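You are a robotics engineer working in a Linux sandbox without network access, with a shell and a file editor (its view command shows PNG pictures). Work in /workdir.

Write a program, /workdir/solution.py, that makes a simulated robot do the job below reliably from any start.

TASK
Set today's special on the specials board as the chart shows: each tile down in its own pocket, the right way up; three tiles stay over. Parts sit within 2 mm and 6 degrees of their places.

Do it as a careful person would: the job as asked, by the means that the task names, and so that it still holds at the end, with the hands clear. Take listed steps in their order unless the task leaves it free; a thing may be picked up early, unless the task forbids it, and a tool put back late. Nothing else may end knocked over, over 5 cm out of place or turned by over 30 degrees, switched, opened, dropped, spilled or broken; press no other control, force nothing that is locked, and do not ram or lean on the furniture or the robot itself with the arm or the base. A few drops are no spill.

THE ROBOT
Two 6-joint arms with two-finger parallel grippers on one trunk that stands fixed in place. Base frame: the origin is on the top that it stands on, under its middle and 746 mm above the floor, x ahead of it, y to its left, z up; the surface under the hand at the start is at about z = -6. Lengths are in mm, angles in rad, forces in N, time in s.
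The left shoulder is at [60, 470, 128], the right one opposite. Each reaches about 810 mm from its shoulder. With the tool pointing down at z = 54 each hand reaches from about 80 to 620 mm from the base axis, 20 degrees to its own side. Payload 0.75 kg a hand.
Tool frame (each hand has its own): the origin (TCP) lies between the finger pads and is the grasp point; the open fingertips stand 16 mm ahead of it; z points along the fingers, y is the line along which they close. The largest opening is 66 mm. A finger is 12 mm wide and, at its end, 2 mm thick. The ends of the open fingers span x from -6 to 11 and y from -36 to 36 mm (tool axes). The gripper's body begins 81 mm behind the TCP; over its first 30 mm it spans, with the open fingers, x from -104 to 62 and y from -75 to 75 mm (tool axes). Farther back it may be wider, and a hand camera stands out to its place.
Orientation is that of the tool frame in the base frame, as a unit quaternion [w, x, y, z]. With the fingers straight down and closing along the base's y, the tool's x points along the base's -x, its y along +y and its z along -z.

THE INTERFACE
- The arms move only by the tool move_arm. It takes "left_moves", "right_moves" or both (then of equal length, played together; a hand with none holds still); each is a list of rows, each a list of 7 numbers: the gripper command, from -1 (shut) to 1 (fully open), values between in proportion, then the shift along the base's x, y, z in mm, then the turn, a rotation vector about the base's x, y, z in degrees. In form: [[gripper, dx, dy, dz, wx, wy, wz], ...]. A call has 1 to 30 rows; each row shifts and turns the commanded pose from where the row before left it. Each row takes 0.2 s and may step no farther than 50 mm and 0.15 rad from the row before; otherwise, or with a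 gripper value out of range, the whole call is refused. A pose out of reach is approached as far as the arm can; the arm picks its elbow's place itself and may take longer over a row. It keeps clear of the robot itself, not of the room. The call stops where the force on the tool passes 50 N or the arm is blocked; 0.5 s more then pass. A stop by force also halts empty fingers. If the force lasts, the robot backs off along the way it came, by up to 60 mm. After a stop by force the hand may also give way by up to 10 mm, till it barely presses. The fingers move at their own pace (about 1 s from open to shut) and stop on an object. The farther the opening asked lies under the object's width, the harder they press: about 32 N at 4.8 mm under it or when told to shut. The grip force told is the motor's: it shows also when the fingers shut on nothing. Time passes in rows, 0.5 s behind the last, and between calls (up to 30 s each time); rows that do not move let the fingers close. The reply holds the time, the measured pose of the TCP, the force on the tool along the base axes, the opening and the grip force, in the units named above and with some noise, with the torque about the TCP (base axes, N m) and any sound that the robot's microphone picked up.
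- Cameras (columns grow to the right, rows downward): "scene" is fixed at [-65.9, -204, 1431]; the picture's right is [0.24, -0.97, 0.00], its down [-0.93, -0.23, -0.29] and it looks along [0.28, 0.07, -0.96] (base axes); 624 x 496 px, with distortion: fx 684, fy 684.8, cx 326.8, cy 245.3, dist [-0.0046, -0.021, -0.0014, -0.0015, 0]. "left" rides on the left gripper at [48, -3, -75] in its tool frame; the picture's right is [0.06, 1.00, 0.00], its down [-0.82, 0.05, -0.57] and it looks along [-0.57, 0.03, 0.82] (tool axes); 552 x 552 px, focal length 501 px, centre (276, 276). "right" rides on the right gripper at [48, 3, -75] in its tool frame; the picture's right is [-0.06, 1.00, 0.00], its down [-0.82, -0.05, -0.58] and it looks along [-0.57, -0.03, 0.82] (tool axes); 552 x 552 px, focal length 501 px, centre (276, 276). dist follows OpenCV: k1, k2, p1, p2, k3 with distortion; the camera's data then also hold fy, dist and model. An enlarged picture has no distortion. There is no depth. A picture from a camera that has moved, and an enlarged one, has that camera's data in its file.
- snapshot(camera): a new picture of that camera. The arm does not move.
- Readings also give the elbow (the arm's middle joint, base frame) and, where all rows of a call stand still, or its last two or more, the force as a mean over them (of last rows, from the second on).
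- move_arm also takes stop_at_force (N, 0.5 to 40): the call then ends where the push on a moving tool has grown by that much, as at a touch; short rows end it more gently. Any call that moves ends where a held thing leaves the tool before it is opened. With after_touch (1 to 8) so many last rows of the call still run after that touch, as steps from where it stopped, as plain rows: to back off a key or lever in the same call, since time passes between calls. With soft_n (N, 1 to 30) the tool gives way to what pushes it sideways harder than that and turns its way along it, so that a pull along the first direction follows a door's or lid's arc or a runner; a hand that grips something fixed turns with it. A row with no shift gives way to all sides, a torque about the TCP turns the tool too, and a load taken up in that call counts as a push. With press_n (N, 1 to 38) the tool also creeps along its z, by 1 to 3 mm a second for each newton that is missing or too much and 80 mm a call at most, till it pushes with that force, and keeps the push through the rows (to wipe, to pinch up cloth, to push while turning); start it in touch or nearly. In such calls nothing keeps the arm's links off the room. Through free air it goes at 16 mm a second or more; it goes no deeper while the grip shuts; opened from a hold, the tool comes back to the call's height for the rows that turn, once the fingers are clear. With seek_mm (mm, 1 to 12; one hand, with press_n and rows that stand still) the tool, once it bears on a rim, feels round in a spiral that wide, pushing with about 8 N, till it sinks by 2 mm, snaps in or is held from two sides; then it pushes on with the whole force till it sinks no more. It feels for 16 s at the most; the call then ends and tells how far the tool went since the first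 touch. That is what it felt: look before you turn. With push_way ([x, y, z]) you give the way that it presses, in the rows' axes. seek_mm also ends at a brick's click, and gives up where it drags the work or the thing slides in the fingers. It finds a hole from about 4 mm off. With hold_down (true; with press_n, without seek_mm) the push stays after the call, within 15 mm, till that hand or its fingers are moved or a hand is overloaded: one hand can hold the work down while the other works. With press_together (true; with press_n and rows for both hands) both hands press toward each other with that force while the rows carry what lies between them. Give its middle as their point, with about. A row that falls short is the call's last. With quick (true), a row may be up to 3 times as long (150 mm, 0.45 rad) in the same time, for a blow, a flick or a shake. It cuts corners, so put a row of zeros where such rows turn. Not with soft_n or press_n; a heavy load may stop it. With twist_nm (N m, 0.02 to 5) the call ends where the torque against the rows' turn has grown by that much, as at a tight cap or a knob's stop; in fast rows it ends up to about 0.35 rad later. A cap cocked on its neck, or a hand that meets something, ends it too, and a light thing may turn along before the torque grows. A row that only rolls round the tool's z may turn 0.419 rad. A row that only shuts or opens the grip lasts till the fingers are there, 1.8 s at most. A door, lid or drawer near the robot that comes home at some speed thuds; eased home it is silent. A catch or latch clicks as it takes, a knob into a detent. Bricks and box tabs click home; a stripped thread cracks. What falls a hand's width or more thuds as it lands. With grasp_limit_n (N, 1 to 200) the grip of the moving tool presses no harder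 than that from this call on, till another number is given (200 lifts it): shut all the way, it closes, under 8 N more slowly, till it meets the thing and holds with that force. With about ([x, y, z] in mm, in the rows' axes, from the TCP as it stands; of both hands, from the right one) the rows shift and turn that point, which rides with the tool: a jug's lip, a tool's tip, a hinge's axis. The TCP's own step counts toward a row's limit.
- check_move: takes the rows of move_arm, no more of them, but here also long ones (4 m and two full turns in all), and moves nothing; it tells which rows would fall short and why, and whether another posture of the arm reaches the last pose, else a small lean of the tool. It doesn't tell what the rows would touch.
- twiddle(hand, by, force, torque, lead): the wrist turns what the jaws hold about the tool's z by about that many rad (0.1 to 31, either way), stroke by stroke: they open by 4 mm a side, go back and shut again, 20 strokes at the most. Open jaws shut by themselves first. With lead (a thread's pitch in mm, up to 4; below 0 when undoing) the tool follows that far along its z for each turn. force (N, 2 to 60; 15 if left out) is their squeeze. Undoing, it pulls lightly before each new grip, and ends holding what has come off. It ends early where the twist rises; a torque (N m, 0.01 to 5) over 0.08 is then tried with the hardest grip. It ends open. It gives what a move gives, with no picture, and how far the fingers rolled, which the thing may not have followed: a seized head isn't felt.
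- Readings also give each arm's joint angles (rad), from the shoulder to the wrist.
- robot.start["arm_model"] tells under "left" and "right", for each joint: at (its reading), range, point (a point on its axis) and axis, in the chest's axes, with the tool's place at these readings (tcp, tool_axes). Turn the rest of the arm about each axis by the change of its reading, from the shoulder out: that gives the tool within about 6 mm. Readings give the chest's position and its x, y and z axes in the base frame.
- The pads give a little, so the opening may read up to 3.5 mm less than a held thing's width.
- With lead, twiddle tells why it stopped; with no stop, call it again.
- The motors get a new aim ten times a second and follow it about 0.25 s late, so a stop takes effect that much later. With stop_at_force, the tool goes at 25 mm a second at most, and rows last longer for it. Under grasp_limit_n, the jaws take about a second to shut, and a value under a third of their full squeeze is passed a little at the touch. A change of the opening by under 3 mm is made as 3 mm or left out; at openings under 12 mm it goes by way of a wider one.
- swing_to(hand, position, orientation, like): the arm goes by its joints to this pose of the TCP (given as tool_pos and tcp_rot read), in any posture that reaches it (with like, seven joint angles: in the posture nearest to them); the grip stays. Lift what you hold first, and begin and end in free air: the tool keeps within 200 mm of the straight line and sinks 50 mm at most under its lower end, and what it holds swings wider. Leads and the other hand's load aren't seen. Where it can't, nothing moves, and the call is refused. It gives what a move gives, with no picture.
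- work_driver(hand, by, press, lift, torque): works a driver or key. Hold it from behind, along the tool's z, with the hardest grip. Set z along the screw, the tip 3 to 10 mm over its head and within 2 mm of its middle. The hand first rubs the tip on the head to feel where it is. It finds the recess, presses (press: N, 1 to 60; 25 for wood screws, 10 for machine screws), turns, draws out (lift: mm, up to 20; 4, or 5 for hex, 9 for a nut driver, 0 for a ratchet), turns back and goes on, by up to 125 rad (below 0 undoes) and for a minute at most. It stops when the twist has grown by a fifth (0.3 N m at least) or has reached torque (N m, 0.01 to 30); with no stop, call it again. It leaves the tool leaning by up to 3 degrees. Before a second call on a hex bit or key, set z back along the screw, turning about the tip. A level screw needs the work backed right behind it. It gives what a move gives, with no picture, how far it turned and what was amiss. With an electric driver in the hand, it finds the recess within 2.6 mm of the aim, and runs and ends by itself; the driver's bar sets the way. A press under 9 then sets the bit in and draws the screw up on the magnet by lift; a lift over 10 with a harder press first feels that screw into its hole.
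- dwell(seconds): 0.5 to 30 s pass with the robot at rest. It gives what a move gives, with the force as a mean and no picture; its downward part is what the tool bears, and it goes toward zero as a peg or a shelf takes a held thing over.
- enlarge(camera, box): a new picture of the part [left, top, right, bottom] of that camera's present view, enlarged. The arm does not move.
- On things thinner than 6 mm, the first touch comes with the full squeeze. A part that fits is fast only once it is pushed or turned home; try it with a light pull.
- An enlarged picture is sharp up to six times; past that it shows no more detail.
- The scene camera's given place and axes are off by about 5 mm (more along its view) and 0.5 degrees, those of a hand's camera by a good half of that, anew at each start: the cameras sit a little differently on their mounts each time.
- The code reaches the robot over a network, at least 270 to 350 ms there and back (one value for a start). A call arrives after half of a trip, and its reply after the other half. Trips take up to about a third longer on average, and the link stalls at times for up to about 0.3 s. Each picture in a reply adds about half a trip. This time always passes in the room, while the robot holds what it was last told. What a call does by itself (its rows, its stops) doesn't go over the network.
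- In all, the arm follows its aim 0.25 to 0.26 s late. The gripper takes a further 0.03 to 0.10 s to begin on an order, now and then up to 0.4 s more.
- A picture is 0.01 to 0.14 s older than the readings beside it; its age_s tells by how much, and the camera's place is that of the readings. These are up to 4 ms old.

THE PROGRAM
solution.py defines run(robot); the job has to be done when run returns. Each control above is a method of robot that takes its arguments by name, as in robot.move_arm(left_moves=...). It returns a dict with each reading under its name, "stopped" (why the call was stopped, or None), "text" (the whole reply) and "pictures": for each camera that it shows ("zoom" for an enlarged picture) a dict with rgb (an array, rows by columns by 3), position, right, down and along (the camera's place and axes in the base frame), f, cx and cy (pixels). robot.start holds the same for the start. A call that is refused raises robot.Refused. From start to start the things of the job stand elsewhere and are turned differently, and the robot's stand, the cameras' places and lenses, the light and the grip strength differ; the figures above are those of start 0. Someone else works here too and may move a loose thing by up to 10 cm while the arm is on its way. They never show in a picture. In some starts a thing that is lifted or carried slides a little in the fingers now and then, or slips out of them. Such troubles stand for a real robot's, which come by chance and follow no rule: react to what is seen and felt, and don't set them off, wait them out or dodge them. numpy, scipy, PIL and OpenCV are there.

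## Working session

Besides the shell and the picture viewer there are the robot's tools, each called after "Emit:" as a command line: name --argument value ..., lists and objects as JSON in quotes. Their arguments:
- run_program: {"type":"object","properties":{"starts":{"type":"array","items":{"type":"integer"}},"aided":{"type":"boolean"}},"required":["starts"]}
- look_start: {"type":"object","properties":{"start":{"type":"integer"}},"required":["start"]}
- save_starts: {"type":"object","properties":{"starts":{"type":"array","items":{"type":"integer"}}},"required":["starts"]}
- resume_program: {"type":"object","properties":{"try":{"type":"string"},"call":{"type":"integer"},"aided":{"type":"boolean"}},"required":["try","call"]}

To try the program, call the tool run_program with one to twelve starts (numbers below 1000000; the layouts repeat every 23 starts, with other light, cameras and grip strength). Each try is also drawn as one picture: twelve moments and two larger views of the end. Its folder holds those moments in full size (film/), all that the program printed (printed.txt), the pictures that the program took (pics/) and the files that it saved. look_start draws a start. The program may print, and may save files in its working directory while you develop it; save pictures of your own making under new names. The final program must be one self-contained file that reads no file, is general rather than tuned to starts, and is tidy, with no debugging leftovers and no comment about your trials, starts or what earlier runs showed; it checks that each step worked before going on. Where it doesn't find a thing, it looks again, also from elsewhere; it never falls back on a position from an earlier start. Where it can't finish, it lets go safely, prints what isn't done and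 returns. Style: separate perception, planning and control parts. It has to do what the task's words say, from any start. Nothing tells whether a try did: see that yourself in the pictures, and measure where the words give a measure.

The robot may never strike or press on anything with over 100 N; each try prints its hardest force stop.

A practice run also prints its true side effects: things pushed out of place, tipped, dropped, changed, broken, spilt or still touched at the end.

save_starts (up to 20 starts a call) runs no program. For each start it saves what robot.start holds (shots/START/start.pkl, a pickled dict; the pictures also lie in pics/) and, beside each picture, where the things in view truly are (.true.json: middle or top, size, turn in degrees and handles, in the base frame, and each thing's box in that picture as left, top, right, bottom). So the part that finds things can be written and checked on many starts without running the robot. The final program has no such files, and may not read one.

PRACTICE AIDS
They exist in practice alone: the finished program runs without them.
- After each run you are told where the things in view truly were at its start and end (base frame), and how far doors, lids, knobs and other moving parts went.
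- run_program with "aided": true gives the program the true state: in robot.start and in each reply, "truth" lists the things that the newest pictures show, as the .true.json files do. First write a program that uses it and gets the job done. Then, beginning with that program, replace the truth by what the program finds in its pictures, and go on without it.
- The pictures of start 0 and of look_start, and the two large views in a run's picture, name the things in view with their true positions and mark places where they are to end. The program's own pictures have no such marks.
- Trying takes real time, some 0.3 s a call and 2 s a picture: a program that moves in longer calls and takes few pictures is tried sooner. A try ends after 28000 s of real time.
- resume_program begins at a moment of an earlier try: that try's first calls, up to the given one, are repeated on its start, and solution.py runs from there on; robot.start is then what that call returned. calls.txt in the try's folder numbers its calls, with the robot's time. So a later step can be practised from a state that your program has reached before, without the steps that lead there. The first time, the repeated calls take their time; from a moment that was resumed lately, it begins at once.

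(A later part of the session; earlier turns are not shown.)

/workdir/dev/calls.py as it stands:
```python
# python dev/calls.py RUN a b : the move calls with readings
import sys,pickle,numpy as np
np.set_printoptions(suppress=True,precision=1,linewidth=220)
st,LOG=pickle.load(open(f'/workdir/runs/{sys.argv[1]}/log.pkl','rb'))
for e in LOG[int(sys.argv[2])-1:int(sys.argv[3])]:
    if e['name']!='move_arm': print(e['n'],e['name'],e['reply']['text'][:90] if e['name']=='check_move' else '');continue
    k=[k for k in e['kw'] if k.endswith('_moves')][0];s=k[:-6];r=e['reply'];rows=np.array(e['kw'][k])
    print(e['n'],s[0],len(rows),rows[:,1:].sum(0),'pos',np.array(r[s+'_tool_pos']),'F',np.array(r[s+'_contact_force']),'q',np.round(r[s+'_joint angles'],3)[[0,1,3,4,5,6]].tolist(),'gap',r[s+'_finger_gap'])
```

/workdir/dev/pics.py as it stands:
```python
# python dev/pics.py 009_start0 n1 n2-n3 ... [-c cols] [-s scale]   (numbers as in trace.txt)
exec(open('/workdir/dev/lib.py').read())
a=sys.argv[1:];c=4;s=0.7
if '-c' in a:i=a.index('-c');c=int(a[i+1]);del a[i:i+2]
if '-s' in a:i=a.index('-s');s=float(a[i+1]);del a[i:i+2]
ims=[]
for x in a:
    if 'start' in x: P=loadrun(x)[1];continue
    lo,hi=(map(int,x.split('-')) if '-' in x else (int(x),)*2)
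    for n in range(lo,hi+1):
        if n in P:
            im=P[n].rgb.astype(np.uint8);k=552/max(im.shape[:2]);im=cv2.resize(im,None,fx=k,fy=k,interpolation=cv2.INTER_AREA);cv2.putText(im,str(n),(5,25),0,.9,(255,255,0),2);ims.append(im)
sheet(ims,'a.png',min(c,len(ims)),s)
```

Emit:
run_program --starts '[80754,782209,636114,555431,791366,258595,858620,346089,958465,330842,368448,399890]'

```text
start 80754: the program ran to its end; ended at 735 s after 510 calls; force stops 0; side effects: none; picture: runs/026_start80754/film.png
truly, at the start (base frame, mm): specials board middle [372.0, 24.0, 1.0], turned -102.0 degrees; letter tile middle [288.0, 424.0, 9.0], turned 89.0 degrees; letter tile middle [509.0, 377.0, 9.0], turned 79.0 degrees; letter tile middle [253.0, -203.0, 9.0], turned -15.0 degrees; letter tile middle [439.0, -325.0, 9.0], turned 155.0 degrees; letter tile middle [391.0, 274.0, 9.0], turned 6.0 degrees; letter tile middle [559.0, 269.0, 9.0], turned 173.0 degrees; letter tile middle [282.0, 357.0, 9.0], turned -101.0 degrees; letter tile middle [217.0, -284.0, 9.0], turned -93.0 degrees; letter tile middle [421.0, -393.0, 9.0], turned 85.0 degrees; letter tile middle [330.0, 287.0, 9.0], turned 128.0 degrees; letter tile middle [337.0, -295.0, 9.0], turned -98.0 degrees; price tile middle [147.0, -298.0, -1.0], turned -96.0 degrees; price tile middle [445.0, -182.0, 9.0], turned -98.0 degrees; price tile middle [575.0, 491.0, -1.0], turned 150.0 degrees; price tile middle [411.0, 343.0, 9.0], turned -178.0 degrees
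truly, at the end (base frame, mm): specials board middle [378.0, 23.0, 1.0], turned -103.0 degrees; letter tile middle [442.0, 112.0, 14.0], turned -103.0 degrees; letter tile middle [405.0, -44.0, 14.0], turned -103.0 degrees; letter tile middle [422.0, 33.0, 14.0], turned -103.0 degrees; letter tile middle [415.0, -5.0, 14.0], turned -103.0 degrees; letter tile middle [433.0, 73.0, 14.0], turned -103.0 degrees; letter tile middle [371.0, 86.0, 14.0], turned -103.0 degrees; letter tile middle [380.0, 126.0, 14.0], turned -103.0 degrees; letter tile middle [396.0, -84.0, 14.0], turned -103.0 degrees; letter tile middle [353.0, 8.0, 14.0], turned -103.0 degrees; letter tile middle [345.0, -31.0, 14.0], turned -103.0 degrees; letter tile middle [336.0, -70.0, 14.0], turned -103.0 degrees; price tile middle [312.0, 101.0, 14.0], turned -103.0 degrees; price tile middle [302.0, 61.0, 14.0], turned -103.0 degrees; price tile middle [294.0, 22.0, 14.0], turned -103.0 degrees; price tile middle [284.0, -17.0, 14.0], turned -103.0 degrees
The board is set as the chart shows.

start 782209: the program ran to its end; ended at 902 s after 665 calls; force stops 0; side effects: none; picture: runs/026_start782209/film.png
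truly, at the start (base frame, mm): specials board middle [380.0, -33.0, 7.0], turned -86.0 degrees; letter tile middle [230.0, 360.0, 15.0], turned 111.0 degrees; letter tile middle [424.0, 337.0, 15.0], turned -100.0 degrees; letter tile middle [321.0, -282.0, 15.0], turned 1.0 degrees; letter tile middle [491.0, -342.0, 15.0], turned -27.0 degrees; letter tile middle [341.0, 204.0, 15.0], turned -83.0 degrees; letter tile middle [468.0, 249.0, 15.0], turned 158.0 degrees; letter tile middle [170.0, 303.0, 15.0], turned -53.0 degrees; letter tile middle [333.0, -360.0, 15.0], turned 99.0 degrees; letter tile middle [599.0, -350.0, 13.0], turned -53.0 degrees; letter tile middle [279.0, 193.0, 15.0], turned 88.0 degrees; letter tile middle [427.0, -348.0, 15.0], turned -82.0 degrees; price tile middle [363.0, -536.0, 5.0], turned 90.0 degrees; price tile middle [520.0, -229.0, 15.0], turned 146.0 degrees; price tile middle [462.0, 414.0, 11.0], turned -162.0 degrees; price tile middle [316.0, 292.0, 15.0], turned -155.0 degrees
truly, at the end (base frame, mm): specials board middle [380.0, -33.0, 7.0], turned -86.0 degrees; letter tile middle [414.0, 70.0, 20.0], turned -86.0 degrees; letter tile middle [417.0, 30.0, 20.0], turned -86.0 degrees; letter tile middle [420.0, -10.0, 20.0], turned -86.0 degrees; letter tile middle [423.0, -50.0, 20.0], turned -85.0 degrees; letter tile middle [426.0, -89.0, 20.0], turned -86.0 degrees; letter tile middle [356.0, 26.0, 20.0], turned -86.0 degrees; letter tile middle [352.0, 65.0, 20.0], turned -86.0 degrees; letter tile middle [430.0, -129.0, 20.0], turned -86.0 degrees; letter tile middle [361.0, -54.0, 20.0], turned -86.0 degrees; letter tile middle [364.0, -94.0, 20.0], turned -86.0 degrees; letter tile middle [367.0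, -134.0, 20.0], turned -86.0 degrees; price tile middle [293.0, 21.0, 20.0], turned -86.0 degrees; price tile middle [296.0, -19.0, 20.0], turned -86.0 degrees; price tile middle [300.0, -59.0, 20.0], turned -86.0 degrees; price tile middle [302.0, -98.0, 20.0], turned -86.0 degrees
The board is set as the chart shows.

start 636114: the program ran to its end; ended at 716 s after 493 calls; force stops 0; side effects: none; picture: runs/026_start636114/film.png
truly, at the start (base frame, mm): specials board middle [351.0, -23.0, 2.0], turned -100.0 degrees; letter tile middle [320.0, 475.0, 5.0], turned -7.0 degrees; letter tile middle [439.0, 330.0, 10.0], turned 124.0 degrees; letter tile middle [265.0, -251.0, 10.0], turned -10.0 degrees; letter tile middle [470.0, -364.0, 10.0], turned -176.0 degrees; letter tile middle [401.0, 214.0, 10.0], turned -129.0 degrees; letter tile middle [557.0, 299.0, 6.0], turned -150.0 degrees; letter tile middle [282.0, 315.0, 10.0], turned -93.0 degrees; letter tile middle [203.0, -318.0, 10.0], turned 84.0 degrees; letter tile middle [434.0, -511.0, 0.0], turned 18.0 degrees; letter tile middle [318.0, 227.0, 10.0], turned -55.0 degrees; letter tile middle [357.0, -336.0, 10.0], turned -93.0 degrees; price tile middle [262.0, -495.0, 0.0], turned 90.0 degrees; price tile middle [420.0, -243.0, 10.0], turned -121.0 degrees; price tile middle [516.0, 369.0, 10.0], turned -76.0 degrees; price tile middle [377.0, 319.0, 10.0], turned -170.0 degrees
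truly, at the end (base frame, mm): specials board middle [351.0, -23.0, 2.0], turned -100.0 degrees; letter tile middle [409.0, 67.0, 15.0], turned -100.0 degrees; letter tile middle [381.0, -89.0, 15.0], turned -100.0 degrees; letter tile middle [396.0, -10.0, 15.0], turned -100.0 degrees; letter tile middle [388.0, -50.0, 15.0], turned -100.0 degrees; letter tile middle [403.0, 28.0, 15.0], turned -100.0 degrees; letter tile middle [342.0, 39.0, 15.0], turned -100.0 degrees; letter tile middle [348.0, 79.0, 15.0], turned -100.0 degrees; letter tile middle [375.0, -129.0, 15.0], turned -100.0 degrees; letter tile middle [327.0, -39.0, 15.0], turned -100.0 degrees; letter tile middle [321.0, -79.0, 15.0], turned -100.0 degrees; letter tile middle [314.0, -118.0, 15.0], turned -100.0 degrees; price tile middle [281.0, 49.0, 15.0], turned -100.0 degrees; price tile middle [273.0, 11.0, 15.0], turned -100.0 degrees; price tile middle [266.0, -28.0, 15.0], turned -100.0 degrees; price tile middle [260.0, -69.0, 15.0], turned -100.0 degrees
The board is set as the chart shows.

start 555431: the program ran to its end; ended at 753 s after 537 calls; force stops 0; side effects: none; picture: runs/026_start555431/film.png
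truly, at the start (base frame, mm): specials board middle [401.0, 31.0, 6.0], turned -102.0 degrees; letter tile middle [351.0, 483.0, 14.0], turned -122.0 degrees; letter tile middle [594.0, 331.0, 11.0], turned -73.0 degrees; letter tile middle [233.0, -178.0, 14.0], turned -14.0 degrees; letter tile middle [450.0, -284.0, 14.0], turned 30.0 degrees; letter tile middle [432.0, 284.0, 14.0], turned 20.0 degrees; letter tile middle [515.0, 237.0, 14.0], turned -103.0 degrees; letter tile middle [328.0, 376.0, 14.0], turned -97.0 degrees; letter tile middle [223.0, -256.0, 14.0], turned 84.0 degrees; letter tile middle [432.0, -439.0, 10.0], turned -85.0 degrees; letter tile middle [357.0, 266.0, 14.0], turned -138.0 degrees; letter tile middle [317.0, -269.0, 14.0], turned -97.0 degrees; price tile middle [181.0, -327.0, 14.0], turned -39.0 degrees; price tile middle [454.0, -174.0, 14.0], turned 15.0 degrees; price tile middle [513.0, 511.0, 13.0], turned 124.0 degrees; price tile middle [423.0, 373.0, 14.0], turned -174.0 degrees
truly, at the end (base frame, mm): specials board middle [401.0, 31.0, 6.0], turned -102.0 degrees; letter tile middle [462.0, 120.0, 19.0], turned -102.0 degrees; letter tile middle [455.0, 82.0, 19.0], turned -102.0 degrees; letter tile middle [445.0, 42.0, 19.0], turned -102.0 degrees; letter tile middle [438.0, 3.0, 19.0], turned -102.0 degrees; letter tile middle [430.0, -36.0, 19.0], turned -102.0 degrees; letter tile middle [394.0, 94.0, 19.0], turned -102.0 degrees; letter tile middle [401.0, 134.0, 19.0], turned -102.0 degrees; letter tile middle [421.0, -75.0, 19.0], turned -101.0 degrees; letter tile middle [377.0, 16.0, 19.0], turned -102.0 degrees; letter tile middle [369.0, -23.0, 19.0], turned -102.0 degrees; letter tile middle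 [361.0, -63.0, 19.0], turned -102.0 degrees; price tile middle [332.0, 107.0, 19.0], turned -102.0 degrees; price tile middle [324.0, 67.0, 19.0], turned -102.0 degrees; price tile middle [317.0, 28.0, 19.0], turned -102.0 degrees; price tile middle [309.0, -11.0, 19.0], turned -102.0 degrees
The board is set as the chart shows.

start 791366: the program ran to its end; ended at 806 s after 593 calls; force stops 0; side effects: none; picture: runs/026_start791366/film.png
truly, at the start (base frame, mm): specials board middle [403.0, 0.0, 5.0], turned -87.0 degrees; letter tile middle [243.0, 484.0, 13.0], turned 29.0 degrees; letter tile middle [504.0, 365.0, 13.0], turned 38.0 degrees; letter tile middle [289.0, -238.0, 13.0], turned -7.0 degrees; letter tile middle [455.0, -292.0, 13.0], turned 1.0 degrees; letter tile middle [342.0, 210.0, 13.0], turned -95.0 degrees; letter tile middle [502.0, 226.0, 13.0], turned -161.0 degrees; letter tile middle [265.0, 347.0, 13.0], turned -96.0 degrees; letter tile middle [311.0, -391.0, 13.0], turned -115.0 degrees; letter tile middle [478.0, -444.0, 13.0], turned -76.0 degrees; letter tile middle [253.0, 249.0, 13.0], turned 118.0 degrees; letter tile middle [386.0, -317.0, 13.0], turned -89.0 degrees; price tile middle [201.0, -422.0, 3.0], turned 88.0 degrees; price tile middle [464.0, -179.0, 13.0], turned -103.0 degrees; price tile middle [509.0, 442.0, 13.0], turned 176.0 degrees; price tile middle [360.0, 346.0, 13.0], turned -173.0 degrees
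truly, at the end (base frame, mm): specials board middle [404.0, 1.0, 5.0], turned -85.0 degrees; letter tile middle [438.0, 105.0, 18.0], turned -85.0 degrees; letter tile middle [452.0, -55.0, 18.0], turned -85.0 degrees; letter tile middle [445.0, 24.0, 18.0], turned -85.0 degrees; letter tile middle [448.0, -15.0, 18.0], turned -85.0 degrees; letter tile middle [441.0, 65.0, 18.0], turned -85.0 degrees; letter tile middle [379.0, 59.0, 18.0], turned -85.0 degrees; letter tile middle [376.0, 100.0, 18.0], turned -85.0 degrees; letter tile middle [454.0, -95.0, 18.0], turned -85.0 degrees; letter tile middle [386.0, -20.0, 18.0], turned -85.0 degrees; letter tile middle [390.0, -60.0, 18.0], turned -85.0 degrees; letter tile middle [392.0, -100.0, 18.0], turned -85.0 degrees; price tile middle [317.0, 55.0, 18.0], turned -85.0 degrees; price tile middle [321.0, 15.0, 18.0], turned -85.0 degrees; price tile middle [325.0, -26.0, 18.0], turned -85.0 degrees; price tile middle [327.0, -65.0, 18.0], turned -85.0 degrees
The board is set as the chart shows.

start 258595: the program ran to its end; ended at 767 s after 525 calls; force stops 0; side effects: none; picture: runs/026_start258595/film.png
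truly, at the start (base frame, mm): specials board middle [360.0, 49.0, 7.0], turned -92.0 degrees; letter tile middle [355.0, 547.0, 11.0], turned -119.0 degrees; letter tile middle [567.0, 383.0, 12.0], turned 30.0 degrees; letter tile middle [275.0, -162.0, 15.0], turned -12.0 degrees; letter tile middle [417.0, -327.0, 15.0], turned 74.0 degrees; letter tile middle [390.0, 268.0, 15.0], turned 96.0 degrees; letter tile middle [483.0, 267.0, 15.0], turned 162.0 degrees; letter tile middle [297.0, 432.0, 15.0], turned 96.0 degrees; letter tile middle [267.0, -287.0, 15.0], turned 84.0 degrees; letter tile middle [406.0, -416.0, 5.0], turned -4.0 degrees; letter tile middle [363.0, -251.0, 15.0], turned -95.0 degrees; price tile middle [269.0, -425.0, 5.0], turned 11.0 degrees; price tile middle [506.0, -155.0, 15.0], turned 18.0 degrees; price tile middle [486.0, 488.0, 15.0], turned 66.0 degrees; price tile middle [398.0, 389.0, 15.0], turned 180.0 degrees; spare letter tile middle [370.0, -163.0, 15.0], turned -94.0 degrees
truly, at the end (base frame, mm): specials board middle [360.0, 49.0, 7.0], turned -92.0 degrees; letter tile middle [406.0, 148.0, 20.0], turned -92.0 degrees; letter tile middle [400.0, -12.0, 20.0], turned -92.0 degrees; letter tile middle [403.0, 67.0, 20.0], turned -92.0 degrees; letter tile middle [401.0, 27.0, 20.0], turned -92.0 degrees; letter tile middle [404.0, 107.0, 20.0], turned -92.0 degrees; letter tile middle [343.0, 109.0, 20.0], turned -92.0 degrees; letter tile middle [343.0, 149.0, 20.0], turned -92.0 degrees; letter tile middle [399.0, -53.0, 20.0], turned -92.0 degrees; letter tile middle [339.0, 29.0, 20.0], turned -92.0 degrees; letter tile middle [339.0, -11.0, 20.0], turned -92.0 degrees; letter tile middle [338.0, -51.0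, 20.0], turned -92.0 degrees; price tile middle [280.0, 112.0, 20.0], turned -92.0 degrees; price tile middle [280.0, 71.0, 20.0], turned -92.0 degrees; price tile middle [278.0, 31.0, 20.0], turned -92.0 degrees; price tile middle [276.0, -8.0, 20.0], turned -92.0 degrees
The board is set as the chart shows.

start 858620: the program ran to its end; ended at 745 s after 524 calls; force stops 0; side effects: none; picture: runs/026_start858620/film.png
truly, at the start (base frame, mm): specials board middle [382.0, 18.0, 9.0], turned -95.0 degrees; letter tile middle [348.0, 525.0, 17.0], turned -83.0 degrees; letter tile middle [532.0, 298.0, 13.0], turned -14.0 degrees; letter tile middle [225.0, -179.0, 17.0], turned -17.0 degrees; letter tile middle [444.0, -315.0, 17.0], turned -40.0 degrees; letter tile middle [314.0, 273.0, 17.0], turned -80.0 degrees; letter tile middle [436.0, 267.0, 17.0], turned -146.0 degrees; letter tile middle [225.0, -281.0, 17.0], turned -72.0 degrees; letter tile middle [421.0, -430.0, 17.0], turned -29.0 degrees; letter tile middle [231.0, 340.0, 17.0], turned -109.0 degrees; letter tile middle [306.0, -274.0, 17.0], turned -100.0 degrees; price tile middle [236.0, -431.0, 7.0], turned -8.0 degrees; price tile middle [380.0, -253.0, 17.0], turned 68.0 degrees; price tile middle [569.0, 446.0, 13.0], turned 164.0 degrees; price tile middle [377.0, 391.0, 17.0], turned 175.0 degrees; spare letter tile middle [320.0, -186.0, 17.0], turned -98.0 degrees
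truly, at the end (base frame, mm): specials board middle [383.0, 18.0, 9.0], turned -95.0 degrees; letter tile middle [434.0, 114.0, 22.0], turned -95.0 degrees; letter tile middle [420.0, -44.0, 22.0], turned -95.0 degrees; letter tile middle [426.0, 35.0, 22.0], turned -95.0 degrees; letter tile middle [423.0, -5.0, 22.0], turned -95.0 degrees; letter tile middle [430.0, 74.0, 22.0], turned -95.0 degrees; letter tile middle [368.0, 79.0, 22.0], turned -95.0 degrees; letter tile middle [371.0, 120.0, 22.0], turned -95.0 degrees; letter tile middle [417.0, -85.0, 22.0], turned -95.0 degrees; letter tile middle [361.0, 0.0, 22.0], turned -95.0 degrees; letter tile middle [358.0, -39.0, 22.0], turned -95.0 degrees; letter tile middle [355.0, -80.0, 22.0], turned -95.0 degrees; price tile middle [306.0, 84.0, 22.0], turned -95.0 degrees; price tile middle [304.0, 45.0, 22.0], turned -95.0 degrees; price tile middle [300.0, 6.0, 22.0], turned -95.0 degrees; price tile middle [296.0, -34.0, 22.0], turned -95.0 degrees
The board is set as the chart shows.

start 346089: the program ran to its end; ended at 900 s after 585 calls; force stops 0; side effects: none; picture: runs/026_start346089/film.png
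truly, at the start (base frame, mm): specials board middle [405.0, -70.0, 9.0], turned -98.0 degrees; letter tile middle [224.0, 365.0, 13.0], turned 171.0 degrees; letter tile middle [469.0, 224.0, 17.0], turned -103.0 degrees; letter tile middle [261.0, -303.0, 17.0], turned -12.0 degrees; letter tile middle [450.0, -424.0, 17.0], turned -136.0 degrees; letter tile middle [312.0, 176.0, 17.0], turned 167.0 degrees; letter tile middle [468.0, 167.0, 17.0], turned 118.0 degrees; letter tile middle [202.0, 269.0, 13.0], turned -21.0 degrees; letter tile middle [159.0, -376.0, 7.0], turned 26.0 degrees; letter tile middle [425.0, -557.0, 13.0], turned -178.0 degrees; letter tile middle [239.0, 57.0, 7.0], turned 61.0 degrees; letter tile middle [348.0, -392.0, 17.0], turned -95.0 degrees; price tile middle [246.0, -434.0, 17.0], turned 106.0 degrees; price tile middle [426.0, -356.0, 17.0], turned -5.0 degrees; price tile middle [451.0, 302.0, 17.0], turned 114.0 degrees; price tile middle [377.0, 246.0, 17.0], turned 179.0 degrees
truly, at the end (base frame, mm): specials board middle [405.0, -70.0, 9.0], turned -97.0 degrees; letter tile middle [460.0, 24.0, 22.0], turned -97.0 degrees; letter tile middle [439.0, -134.0, 22.0], turned -97.0 degrees; letter tile middle [448.0, -56.0, 22.0], turned -97.0 degrees; letter tile middle [443.0, -96.0, 22.0], turned -97.0 degrees; letter tile middle [455.0, -16.0, 22.0], turned -98.0 degrees; letter tile middle [393.0, -8.0, 22.0], turned -98.0 degrees; letter tile middle [398.0, 32.0, 22.0], turned -98.0 degrees; letter tile middle [433.0, -175.0, 22.0], turned -97.0 degrees; letter tile middle [382.0, -87.0, 22.0], turned -98.0 degrees; letter tile middle [378.0, -127.0, 22.0], turned -97.0 degrees; letter tile middle [372.0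, -167.0, 22.0], turned -97.0 degrees; price tile middle [332.0, 0.0, 22.0], turned -98.0 degrees; price tile middle [326.0, -39.0, 22.0], turned -97.0 degrees; price tile middle [320.0, -79.0, 22.0], turned -97.0 degrees; price tile middle [316.0, -119.0, 22.0], turned -97.0 degrees
The board is set as the chart shows.

start 958465: the program ran to its end; ended at 821 s after 577 calls; force stops 0; side effects: none; picture: runs/026_start958465/film.png
truly, at the start (base frame, mm): specials board middle [395.0, -17.0, 9.0], turned -88.0 degrees; letter tile middle [256.0, 464.0, 17.0], turned -134.0 degrees; letter tile middle [526.0, 377.0, 7.0], turned 145.0 degrees; letter tile middle [240.0, -290.0, 17.0], turned -1.0 degrees; letter tile middle [422.0, -369.0, 17.0], turned -131.0 degrees; letter tile middle [380.0, 230.0, 17.0], turned 101.0 degrees; letter tile middle [403.0, 297.0, 17.0], turned -110.0 degrees; letter tile middle [253.0, 320.0, 17.0], turned -27.0 degrees; letter tile middle [172.0, -384.0, 13.0], turned 73.0 degrees; letter tile middle [485.0, -457.0, 17.0], turned -85.0 degrees; letter tile middle [264.0, 236.0, 17.0], turned 2.0 degrees; letter tile middle [344.0, -360.0, 17.0], turned -84.0 degrees; price tile middle [211.0, -511.0, 17.0], turned -155.0 degrees; price tile middle [408.0, -290.0, 17.0], turned -108.0 degrees; price tile middle [515.0, 448.0, 12.0], turned -34.0 degrees; price tile middle [332.0, 332.0, 17.0], turned -173.0 degrees
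truly, at the end (base frame, mm): specials board middle [396.0, -17.0, 9.0], turned -88.0 degrees; letter tile middle [434.0, 84.0, 22.0], turned -88.0 degrees; letter tile middle [440.0, -76.0, 22.0], turned -88.0 degrees; letter tile middle [437.0, 4.0, 22.0], turned -88.0 degrees; letter tile middle [438.0, -36.0, 22.0], turned -88.0 degrees; letter tile middle [436.0, 44.0, 22.0], turned -88.0 degrees; letter tile middle [374.0, 42.0, 22.0], turned -88.0 degrees; letter tile middle [373.0, 82.0, 22.0], turned -88.0 degrees; letter tile middle [441.0, -116.0, 22.0], turned -88.0 degrees; letter tile middle [377.0, -38.0, 22.0], turned -88.0 degrees; letter tile middle [377.0, -78.0, 22.0], turned -89.0 degrees; letter tile middle [380.0, -118.0, 22.0], turned -88.0 degrees; price tile middle [311.0, 39.0, 22.0], turned -88.0 degrees; price tile middle [313.0, 0.0, 22.0], turned -88.0 degrees; price tile middle [314.0, -40.0, 22.0], turned -88.0 degrees; price tile middle [316.0, -81.0, 22.0], turned -88.0 degrees
The board is set as the chart shows.

start 330842: the program ran to its end; ended at 774 s after 541 calls; force stops 0; side effects: none; picture: runs/026_start330842/film.png
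truly, at the start (base frame, mm): specials board middle [392.0, -12.0, 9.0], turned -83.0 degrees; letter tile middle [156.0, 374.0, 7.0], turned 165.0 degrees; letter tile middle [445.0, 287.0, 17.0], turned -90.0 degrees; letter tile middle [284.0, -267.0, 17.0], turned -5.0 degrees; letter tile middle [571.0, -370.0, 7.0], turned 103.0 degrees; letter tile middle [395.0, 215.0, 17.0], turned 165.0 degrees; letter tile middle [450.0, 206.0, 17.0], turned 3.0 degrees; letter tile middle [164.0, 251.0, 7.0], turned 56.0 degrees; letter tile middle [276.0, -333.0, 17.0], turned 133.0 degrees; letter tile middle [511.0, -401.0, 17.0], turned -10.0 degrees; letter tile middle [300.0, 178.0, 17.0], turned 6.0 degrees; letter tile middle [384.0, -343.0, 17.0], turned -88.0 degrees; price tile middle [366.0, -514.0, 7.0], turned -19.0 degrees; price tile middle [484.0, -285.0, 17.0], turned 35.0 degrees; price tile middle [409.0, 346.0, 17.0], turned 129.0 degrees; price tile middle [350.0, 288.0, 17.0], turned -168.0 degrees
truly, at the end (base frame, mm): specials board middle [392.0, -12.0, 9.0], turned -83.0 degrees; letter tile middle [422.0, 93.0, 22.0], turned -83.0 degrees; letter tile middle [426.0, 53.0, 22.0], turned -83.0 degrees; letter tile middle [432.0, 13.0, 22.0], turned -83.0 degrees; letter tile middle [436.0, -27.0, 22.0], turned -83.0 degrees; letter tile middle [441.0, -66.0, 22.0], turned -83.0 degrees; letter tile middle [365.0, 46.0, 22.0], turned -83.0 degrees; letter tile middle [360.0, 86.0, 22.0], turned -83.0 degrees; letter tile middle [446.0, -106.0, 22.0], turned -83.0 degrees; letter tile middle [374.0, -34.0, 22.0], turned -83.0 degrees; letter tile middle [379.0, -73.0, 22.0], turned -83.0 degrees; letter tile middle [383.0, -114.0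, 22.0], turned -83.0 degrees; price tile middle [303.0, 38.0, 22.0], turned -83.0 degrees; price tile middle [308.0, -1.0, 22.0], turned -83.0 degrees; price tile middle [313.0, -41.0, 22.0], turned -83.0 degrees; price tile middle [317.0, -81.0, 22.0], turned -83.0 degrees
The board is set as the chart shows.

start 368448: the program ran to its end; ended at 787 s after 554 calls; force stops 0; side effects: none; picture: runs/026_start368448/film.png
truly, at the start (base frame, mm): specials board middle [381.0, 65.0, 9.0], turned -94.0 degrees; letter tile middle [470.0, 344.0, 17.0], turned 2.0 degrees; letter tile middle [277.0, -164.0, 17.0], turned -10.0 degrees; letter tile middle [422.0, -248.0, 17.0], turned 5.0 degrees; letter tile middle [352.0, 307.0, 17.0], turned 126.0 degrees; letter tile middle [520.0, 275.0, 17.0], turned -178.0 degrees; letter tile middle [218.0, 361.0, 7.0], turned 177.0 degrees; letter tile middle [305.0, -235.0, 17.0], turned 42.0 degrees; letter tile middle [559.0, -331.0, 7.0], turned -32.0 degrees; letter tile middle [325.0, 245.0, 17.0], turned -74.0 degrees; letter tile middle [368.0, -249.0, 17.0], turned -93.0 degrees; price tile middle [256.0, -373.0, 17.0], turned -9.0 degrees; price tile middle [566.0, -231.0, 7.0], turned -93.0 degrees; price tile middle [463.0, 509.0, 17.0], turned 87.0 degrees; price tile middle [397.0, 382.0, 17.0], turned -173.0 degrees; spare letter tile middle [372.0, -161.0, 17.0], turned -92.0 degrees
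truly, at the end (base frame, mm): specials board middle [381.0, 65.0, 9.0], turned -94.0 degrees; letter tile middle [430.0, 162.0, 22.0], turned -94.0 degrees; letter tile middle [419.0, 2.0, 22.0], turned -94.0 degrees; letter tile middle [425.0, 82.0, 22.0], turned -94.0 degrees; letter tile middle [421.0, 42.0, 22.0], turned -94.0 degrees; letter tile middle [427.0, 122.0, 22.0], turned -94.0 degrees; letter tile middle [365.0, 126.0, 22.0], turned -93.0 degrees; letter tile middle [367.0, 166.0, 22.0], turned -94.0 degrees; letter tile middle [417.0, -38.0, 22.0], turned -94.0 degrees; letter tile middle [360.0, 46.0, 22.0], turned -94.0 degrees; letter tile middle [358.0, 6.0, 22.0], turned -94.0 degrees; letter tile middle [355.0, -34.0, 22.0], turned -94.0 degrees; price tile middle [304.0, 130.0, 22.0], turned -94.0 degrees; price tile middle [301.0, 90.0, 22.0], turned -94.0 degrees; price tile middle [298.0, 51.0, 22.0], turned -94.0 degrees; price tile middle [296.0, 11.0, 22.0], turned -94.0 degrees
The board is set as the chart shows.

start 399890: the program ran to its end; ended at 961 s after 672 calls; force stops 0; side effects: none; picture: runs/026_start399890/film.png
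truly, at the start (base frame, mm): specials board middle [374.0, -28.0, 1.0], turned -85.0 degrees; letter tile middle [254.0, 360.0, 9.0], turned 80.0 degrees; letter tile middle [462.0, 341.0, 9.0], turned 5.0 degrees; letter tile middle [235.0, -313.0, 9.0], turned 1.0 degrees; letter tile middle [508.0, -348.0, 5.0], turned 9.0 degrees; letter tile middle [379.0, 240.0, 9.0], turned -62.0 degrees; letter tile middle [557.0, 221.0, -1.0], turned -125.0 degrees; letter tile middle [241.0, 289.0, 9.0], turned -84.0 degrees; letter tile middle [265.0, -385.0, 9.0], turned -77.0 degrees; letter tile middle [473.0, -425.0, 9.0], turned 124.0 degrees; letter tile middle [286.0, 217.0, 9.0], turned 33.0 degrees; letter tile middle [341.0, -379.0, 9.0], turned -82.0 degrees; price tile middle [280.0, -490.0, 9.0], turned -145.0 degrees; price tile middle [445.0, -225.0, 9.0], turned -21.0 degrees; price tile middle [445.0, 423.0, 9.0], turned 50.0 degrees; price tile middle [334.0, 307.0, 9.0], turned -161.0 degrees
truly, at the end (base frame, mm): specials board middle [373.0, -27.0, 1.0], turned -85.0 degrees; letter tile middle [407.0, 77.0, 14.0], turned -85.0 degrees; letter tile middle [410.0, 36.0, 14.0], turned -85.0 degrees; letter tile middle [412.0, -4.0, 14.0], turned -86.0 degrees; letter tile middle [416.0, -44.0, 14.0], turned -85.0 degrees; letter tile middle [419.0, -83.0, 14.0], turned -85.0 degrees; letter tile middle [422.0, -123.0, 14.0], turned -85.0 degrees; letter tile middle [355.0, -48.0, 14.0], turned -85.0 degrees; letter tile middle [358.0, -88.0, 14.0], turned -85.0 degrees; letter tile middle [361.0, -128.0, 14.0], turned -85.0 degrees; price tile middle [289.0, -13.0, 14.0], turned -85.0 degrees; price tile middle [292.0, -53.0, 14.0], turned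 -85.0 degrees; price tile middle [296.0, -93.0, 14.0], turned -85.0 degrees; spare letter tile middle [328.0, -291.0, 9.0], turned -80.0 degrees; spare letter tile middle [320.0, 390.0, 9.0], turned 106.0 degrees; tile board middle [335.0, 305.0, -4.0], turned -80.0 degrees
The board is set as the chart shows.
```

```bash
cd /workdir; cat dev/slides.py | head -20; python dev/stats.py 026 | cut -c1-220; for d in runs/026_*; do grep -H MISHAP $d/trace.txt | cut -c9-; done; grep "is_seated.*True" runs/026_start399890/trace.txt | tail -15 | awk '{printf "%s ", $6}'
```

```text
import glob,re,sys,numpy as np
for d in sorted(sum((glob.glob(f'/workdir/runs/{r}_start*') for r in sys.argv[1:]),[])):
    prev=None;out=[]
    for l in open(d+'/trace.txt'):
        w=l.split()
        if len(w)<3: continue
        if w[2] in('let_go','recover'): prev=None
        if w[2]=='sight_held':
            v=np.array(re.findall(r'-?\d+\.\d*',l.split(']',1)[1]),float)[:6]
            if prev is not None and np.linalg.norm((v-prev)[:3])>1.9: out.append(f"{w[0]}:{(v-prev)[[0,2,4]].round(1).tolist()}")
            prev=v
    print(d.split('/')[-1],*out)
026_start80754 510  734.1  END real 676 cpu 56 | goes {1: 15} asides 2 checks 15 / 15 refind 0 searches 0
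026_start258595 525  766.2  END real 688 cpu 57 | goes {2: 1, 1: 14} asides 2 checks 15 / 15 refind 0 searches 0
     slides [(61, [2.1, 0.1, 4.1, -0.1, 0.3, -0.1]), (112, [-0.1, -0.4, 0.9, 0.6, -6.0, 0.0]), (210, [0.5, -0.1, 2.5, -1.1, -3.1, 0.2]), (303, [0.0, -0.2, 2.4, -1.2, -0.1, -0.3])]
026_start330842 541  773.5  END real 699 cpu 58 | goes {1: 14, 2: 1} asides 2 checks 15 / 15 refind 0 searches 0
     slides [(124, [0.8, -0.2, 0.0, -0.3, -5.5, -0.2])]
026_start346089 585  899.0  END real 760 cpu 52 | goes {1: 15} asides 2 checks 15 / 15 refind 0 searches 1
     slides [(482, [0.5, 0.0, 0.4, -0.5, -5.9, -0.2])]
026_start368448 554  786.1  END real 709 cpu 57 | goes {1: 14, 2: 1} asides 2 checks 15 / 15 refind 1 searches 0
026_start399890 672  960.6  END real 853 cpu 73 | goes {1: 13, 2: 2} asides 4 checks 24 / 24 refind 0 searches 1
     slides [(346, [0.1, -0.1, 3.7, -0.9, 0.1, -0.3]), (382, [0.2, 0.1, 2.6, 0.3, -0.9, 0.1])]
026_start555431 537  752.3  END real 691 cpu 57 | goes {1: 15} asides 4 checks 15 / 15 refind 0 searches 1
     slides [(173, [0.0, 0.1, 4.7, -0.1, 1.0, 0.0]), (290, [0.9, 0.0, 3.0, 0.6, -1.9, -0.1]), (343, [0.0, 0.0, 2.1, 0.7, -0.3, 0.1]), (399, [-0.1, -0.2, 4.4, -1.2, 1.3, 0.1]), (465, [0.0, 0.2, 3.9, 0.6, 0.6, 0.3])]
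026_start636114 493  715.3  END real 646 cpu 54 | goes {1: 14, 2: 1} asides 0 checks 15 / 15 refind 0 searches 0
     slides [(68, [-1.0, -0.1, 2.9, -1.3, -2.5, -0.5]), (270, [0.1, 0.1, 1.3, 0.8, 0.3, 0.0])]
026_start782209 665  901.2  END real 812 cpu 64 | goes {1: 13, 2: 1, 4: 1} asides 6 checks 15 / 15 refind 2 searches 1
     slides [(366, [1.3, -0.1, -0.3, -0.1, -5.1, 0.7]), (374, [-1.1, 0.1, 0.0, 0.0, 4.8, -0.6])]
026_start791366 593  804.9  END real 729 cpu 57 | goes {1: 15} asides 4 checks 15 / 15 refind 0 searches 1
026_start858620 524  744.6  END real 682 cpu 56 | goes {1: 14, 2: 1} asides 0 checks 15 / 15 refind 0 searches 0
     slides [(219, [0.0, 0.2, 3.3, 1.2, -0.4, 0.3]), (313, [0.0, -0.3, 0.3, 0.0, -4.1, -0.1]), (350, [0.0, 0.1, 2.1, -0.1, -2.2, -0.1]), (450, [0.3, 0.0, 1.7, -0.5, -0.9, -0.1])]
026_start958465 577  819.9  END real 726 cpu 50 | goes {1: 15} asides 6 checks 15 / 15 refind 0 searches 0
     slides [(275, [0.2, 0.1, 2.8, 1.1, 0.1, 0.6]), (342, [0.1, 0.0, 3.7, -0.4, -2.1, 0.0])]
5 E R N O B O N R Y E $ 8 5 0 
```

```bash
cd /workdir && awk '$1>=352 && $1<=412' runs/026_start782209/trace.txt | grep -v "look\|note" | cut -c1-150 | head -50; grep "fit_board" runs/026_start80754/trace.txt | awk 'NR>36' | sed 's/ *\([0-9]*\) .*Fit(\[\([^]]*\)\].* s\(.*\))/\1 \2 \3/' | awk '{printf "%s:%.0f,%.0f ",$1,$2,$3}'
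```

```text
 352  485.0    sight_tile -> <Y! [279.1 189.6  25.1] h87.5 t0.4>
 354  488.0    settle [2] [ 0.9  0.  -1.  -0.2 -0.   0.1]
 357  491.0    lower [3] [-0.6 -0.2  0.4  0.5  0.2  0. ]
 358  492.6    set_opening [1] 30.0 gap 40.8
 360  493.8   sight_held [1] [0.2 0.9 8.5] [ 0.1 24.7 -0. ] gap 40.8
 360  493.8   insert (1,4)
 362  501.2     sight_held [1] [0.2 0.8 8.6] [ 0.3 24.3 -0.1] gap 40.8
 362  501.2     fit_board -> Fit([382.4 -35.8  18. ] h-86.2 t0.1 s0.88 n21)
 362  501.2    sight_both [1] tile-seat [-0.1  1.6 43.1 -0.5 -0.2  0. ] seat-known [ 2.1  0.5  0.2 -0.  -0.   0.1]
 364  504.1    settle [2] [ 0.3  1.  -1.7  0.3  0.2  0. ]
 365  505.1    settle [1] [ 1.1 -0.5  2.2 -0.4 -0.2  0.3]
 366  505.1     sight_held [1] [1.5 0.7 8.3] [ 0.2 19.2  0.6] gap 40.8
 366  505.1     fit_board -> Fit([382.4 -35.8  18. ] h-86.2 t0.1 s0.67 n6)
 366  505.1    sight_both [1] tile-seat [ 0.1  0.3  8.  -5.3 -0.6 -0.5] seat-known [ 2.   0.5  0.2 -0.1 -0.   0.1]
 369  508.9    settle [3] [-0.1 -0.1  0.7 -0.1 -0.1 -0.1]
 373  512.9    lower [4] [-0.  -1.3  2.   0.   0.   0.1]
 374  512.9     sight_held [1] [0.4 0.8 8.3] [ 0.2 24.  -0. ] gap 40.8
 374  512.9     fit_board -> Fit([382.4 -35.8  18. ] h-86.2 t0.1 s0.00 n0)
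 374  512.9    sight_both [1] tile-seat [ 0.1 -2.2  1.2  4.9  0.6  0.7] seat-known [ 2.   0.5  0.2 -0.1 -0.   0.1]
 381  520.8    settle [6] [-0.4  0.1  0.8 -0.3  0.  -0.2]
 382  520.8     sight_held [1] [0.  0.8 7.4] [-2.2 20.8 -0.9] gap 40.8
 382  520.8     fit_board -> Fit([382.4 -35.8  18. ] h-86.2 t0.1 s0.00 n0)
 382  520.8    sight_both [1] tile-seat [-0.5  0.3  8.3 -3.3 -2.3  1.1] seat-known [ 2.   0.5  0.2 -0.1 -0.   0.1]
 385  524.6    settle [3] [ 0.6 -0.   0.7 -0.3 -0.4  0.2]
 389  528.6    lower [4] [ 0.7 -0.6  3.7 -0.2  0.  -0.1]
 390  528.6     sight_held [1] [0.3 0.8 8.4] [ 0.2 24.1 -0.1] gap 40.8
 390  528.6     fit_board -> Fit([382.5 -36.1  18.1] h-86.2 t0.1 s0.88 n7)
 390  528.6    sight_both [1] tile-seat [ 0.3 -0.5  1.3  3.1  2.6 -1.5] seat-known [ 2.2  0.2  0.4 -0.1 -0.   0.1]
 395  534.6    settle [4] [-0.9 -0.3 -1.5  0.   0.2  0.1]
 396  534.6     sight_held [1] [0.3 0.8 8.5] [ 0.4 24.7 -0.1] gap 40.8
 396  534.6     fit_board -> Fit([382.5 -36.1  18.1] h-86.2 t0.1 s0.00 n0)
 396  534.6    sight_both [1] tile-seat [-0.9  0.2  5.3  0.6  0.6  0.1] seat-known [ 2.2  0.2  0.4 -0.1 -0.   0.1]
 397  536.3    settle [1] [ 0.  -0.5  0.8  0.1 -0.  -0.1]
 399  538.7    lower [2] [ 1.  -1.8  8.1 -0.  -0.2 -0.2]
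 400  538.7     sight_held [1] [0.2 0.8 8.4] [ 0.3 24.1 -0. ] gap 40.8
 400  538.7     fit_board -> Fit([382.5 -36.2  18.1] h-86.2 t0.1 s1.00 n8)
 400  538.7    sight_both [1] tile-seat [ 1.4 -2.2  7.4 -0.7 -0.4 -0.2] seat-known [ 2.2  0.2  0.3 -0.1 -0.   0.1]
 401  540.5    find_board_again
 404  544.1     fit_board -> Fit([380.6 -36.3  17.8] h-86.6 t0.0 s1.00 n104)
 406  547.0     sight_held [1] [0.2 0.8 8.5] [ 0.2 24.   0. ] gap 40.8
 406  547.0     fit_board -> Fit([382.5 -36.3  18.1] h-86.4 t0.1 s0.88 n21)
 406  547.0    sight_both [1] tile-seat [-1.6  0.1 41.   0.6 -0.1 -0.1] seat-known [ 1.9 -0.   0.3 -0.1  0.   0.1]
 407  548.9    settle [1] [ 1.  -0.9  1.1 -0.1 -0.4  0. ]
 408  549.9    settle [1] [ 0.2 -0.7  0.2 -0.1  0.4  0. ]
 409  549.9     sight_held [1] [1.  0.7 8.6] [-0.2 21.9  0.4] gap 40.8
 409  549.9     fit_board -> Fit([382.6 -36.1  18. ] h-86.4 t0.0 s0.89 n8)
 409  549.9    sight_both [1] tile-seat [-0.3 -0.6  6.7 -2.2 -0.1 -0.1] seat-known [ 2.1  0.1  0.2 -0.   0.   0.1]
 411  552.8    settle [2] [ 0.1  0.6  0.6 -0.1 -0.2  0.1]
122:371,25 133:371,25 137:371,25 151:371,26 154:371,26 160:371,26 164:371,26 179:371,25 182:371,25 186:371,25 190:371,25 206:371,26 209:371,26 214:371,27 218:371,26 220:370,26 236:372,25 239:372,26 245:372,26 249:370,26 266:370,27 270:370,27 273:370,27 277:370,27 295:370,26 298:370,26 303:370,26 307:374,25 321:374,25 325:374,26 331:374,26 335:377,25 350:376,24 354:376,24 366:376,24 370:376,24 385:376,24 388:376,24 394:376,24 398:376,24 413:376,24 419:376,24 424:376,24 428:376,24 442:376,24 445:376,24 448:376,24 452:377,24 467:376,24 470:376,23 477:376,24 481:376,24 495:377,24 498:377,24 504:376,24 508:377,24 
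```

```bash
cd /workdir && awk '($1>=296 && $1<=307)||($1>=324 && $1<=335)' runs/026_start80754/trace.txt | grep -v "look\|note\|fit_board\|take\|plan_\|move_tile" | cut -c1-150; python dev/calls.py 026_start80754 301 307 | cut -c1-110; python dev/pics.py 026_start782209 362 366 374 382 -c 4 -s 0.55
```

```text
 296  454.4    settle [1] [ 0.2 -0.8  1.6 -0.3 -0.   0.2]
 297  455.4    settle [1] [ 0.1 -0.5 -0.3 -0.1 -0.3  0.1]
 298  455.4     sight_held [1] [ 5.  -0.5  4.1] [-0.3 -0.6  0.2] gap 40.9
 298  455.4    sight_both [1] tile-seat [-0.1 -0.4  6.6 -0.2 -0.1  0.1] seat-known [ 0.2 -0.8 -0.6  0.2 -0.1 -0. ]
 298  455.4    settle [0] [-0.1 -0.4  0.5 -0.2 -0.1  0.1]
 302  460.5    lower [4] [-0.1 -0.4  1.1  0.4  0.4  0. ]
 303  460.5     sight_held [1] [ 5.  -0.5  4.1] [-0.3 -0.7  0.2] gap 40.9
 303  460.5    sight_both [1] tile-seat [-0.2 -0.4  0.5  0.3  0.5  0.1] seat-known [ 0.2 -0.9 -0.6  0.3 -0.1 -0. ]
 303  460.5   let_go
 304  463.1    set_opening [1] 54.0 gap 53.4
 304  463.1   check_seat (1,1)
 307  465.4    is_seated [0] True N [-0.8 -0.  -0.7 -0.9  0.3  0. ]
 307  465.4   check_seat -> True
 324  488.6    settle [1] [-0.5  0.5  0.8  0.2  0.1 -0.1]
 325  488.6     sight_held [1] [ 3.1 -0.5  4.6] [-0.9 -0.5  0. ] gap 40.9
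 325  488.6    sight_both [1] tile-seat [-1.   0.2  7.6  0.  -0.2 -0. ] seat-known [ 0.5  0.5 -0.5  0.1 -0.   0.1]
 327  491.6    settle [2] [-0.4 -0.3 -0.6 -0.2 -0.2  0. ]
 330  494.8    lower [3] [-0.3 -0.   0.5  0.1  0.2  0.2]
 331  494.8     sight_held [1] [ 2.8 -0.6  5.3] [-1.1 -1.9 -0.2] gap 40.9
 331  494.8    sight_both [1] tile-seat [-0.5 -0.5 -0.9 -1.1  0.3  0.3] seat-known [ 0.4  0.6 -0.2  0.1 -0.   0.1]
 331  494.8   let_go
 332  497.3    set_opening [1] 54.0 gap 53.4
 332  497.3   check_seat (1,0)
 335  499.7    is_seated [0] True O [-0.8 -0.2 -1.4 -1.9  0.5 -0. ]
 335  499.7   check_seat -> True
301 l 1 [ 0.1  0.2 -0.9  0.1  0.1  0. ] pos [362.2  83.8  26.7] F [-4.1  4.   1.2] q [0.881, 0.588, 1.389, 0.0
302 l 1 [ 0.1  0.3 -0.9  0.1  0.1  0. ] pos [362.2  83.8  26.7] F [-4.4  4.1  2.6] q [0.881, 0.588, 1.389, 0.0
303 snapshot 
304 l 3 [0. 0. 0. 0. 0. 0.] pos [360.2  82.7  27.4] F [-9.2  9.3  4.2] q [0.883, 0.59, 1.386, 0.073, 1.18, -0.
305 l 2 [-0.4 -0.4 55.1 -1.2 -0.8 -0.5] pos [360.4  83.7  66. ] F [ 0.1 -0.9 -5.2] q [0.883, 0.538, 1.339, 0.0
306 l 1 [-0.6 24.  10.3  0.5  0.7 -0.5] pos [365.7 104.2  82.9] F [ 8.6 -9.5 -1.3] q [0.845, 0.476, 1.384, 0.0
307 snapshot 
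```

View /workdir/view/a.png

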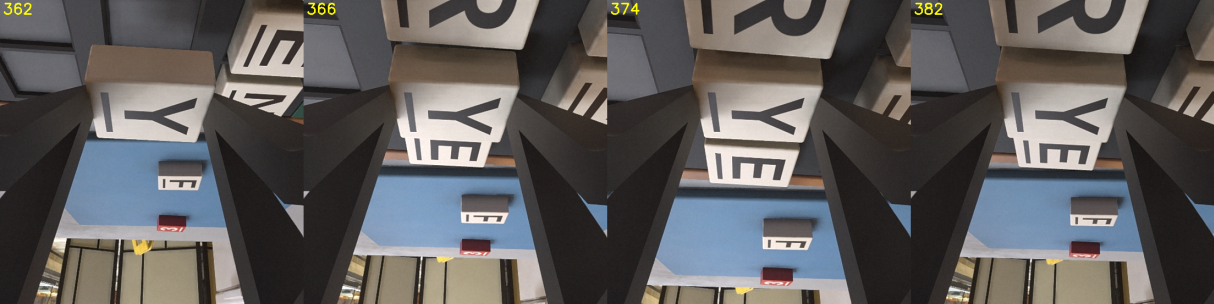

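```bash
cd /workdir && cat > dev/nudges.py <<'EOF'
import glob,re,sys,numpy as np
np.set_printoptions(suppress=True,precision=1,linewidth=200)
num=lambda s:np.array(re.findall(r'-?\d+\.\d*',s),float)
R=[]
for d in sorted(sum((glob.glob(f'/workdir/runs/{r}_start*') for r in sys.argv[1:]),[])):
    last=None;fits=[];chk=False
    for l in open(d+'/trace.txt'):
        w=l.split()
        if len(w)<3: continue
        if w[2]=='insert': fits=[];chk=False
        if w[2]=='sight_held': h=num(l.split(']',1)[1])[:6]
        if w[2]=='sight_both' and 'None' not in l: ts=num(l.split(']',1)[1])[:6]
        if w[2]=='let_go' and fits: chk=True
        if w[2]=='fit_board':
            b=num(l.split('Fit')[1]);b=np.r_[b[:2],b[3]*np.pi/180*100]
            if chk:
                lean=np.radians(h[4]);depth=(16.2-h[2])*np.cos(lean)+(3.7-h[0])*np.sin(lean)+5*abs(np.sin(lean))
                if last is not None: R.append((d.split('/')[-1],w[0],np.linalg.norm(b-last),np.linalg.norm(fits[-1]-fits[0]),np.linalg.norm(b-fits[-1]),depth,ts[2],len(fits)))
                last=b;chk=False;fits=[]
            else: fits.append(b)
        if w[2] in('move_tile','inspect'): fits=[]
A=np.array([r[2:] for r in R]);print(len(A),'depth pct',np.percentile(A[:,3],[5,25,50,75,95]))
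for r in R:
    if r[2]>1.9: print(*r[:2],np.array(r[2:]))
for lo,hi in((0,9),(9,10),(10,11),(11,12),(12,20)):
    m=(A[:,3]>=lo)&(A[:,3]<hi);print(lo,hi,m.sum(),(A[m,0]>1.9).sum())
EOF
python dev/nudges.py 020 026
```

```text
336 depth pct [ 7.7  9.9 10.8 11.9 13. ]
020_start294800 224 [ 2.5  2.4  0.4 11.3 -0.4  6. ]
020_start294800 289 [ 2.5  0.   0.3 11.2 -1.2  3. ]
020_start294800 439 [ 2.2  0.7  0.4 10.6 -0.9  3. ]
020_start697569 321 [ 2.   0.4  0.7 10.8 -0.7  3. ]
020_start697569 478 [ 2.2  0.9  1.6 10.4 -0.7  3. ]
026_start791366 545 [ 3.4  0.4  3.4 11.8 -0.3  3. ]
026_start791366 591 [ 4.5  0.6  2.8 12.8 -0.3  3. ]
026_start80754 137 [ 2.1  0.2  0.5 10.8 -0.8  3. ]
026_start80754 307 [ 4.3  0.4  3.8 12.2  0.5  3. ]
026_start80754 335 [ 3.8  0.5  3.4 11.  -0.9  3. ]
0 9 37 0
9 10 57 0
10 11 92 4
11 12 71 4
12 20 79 2
```

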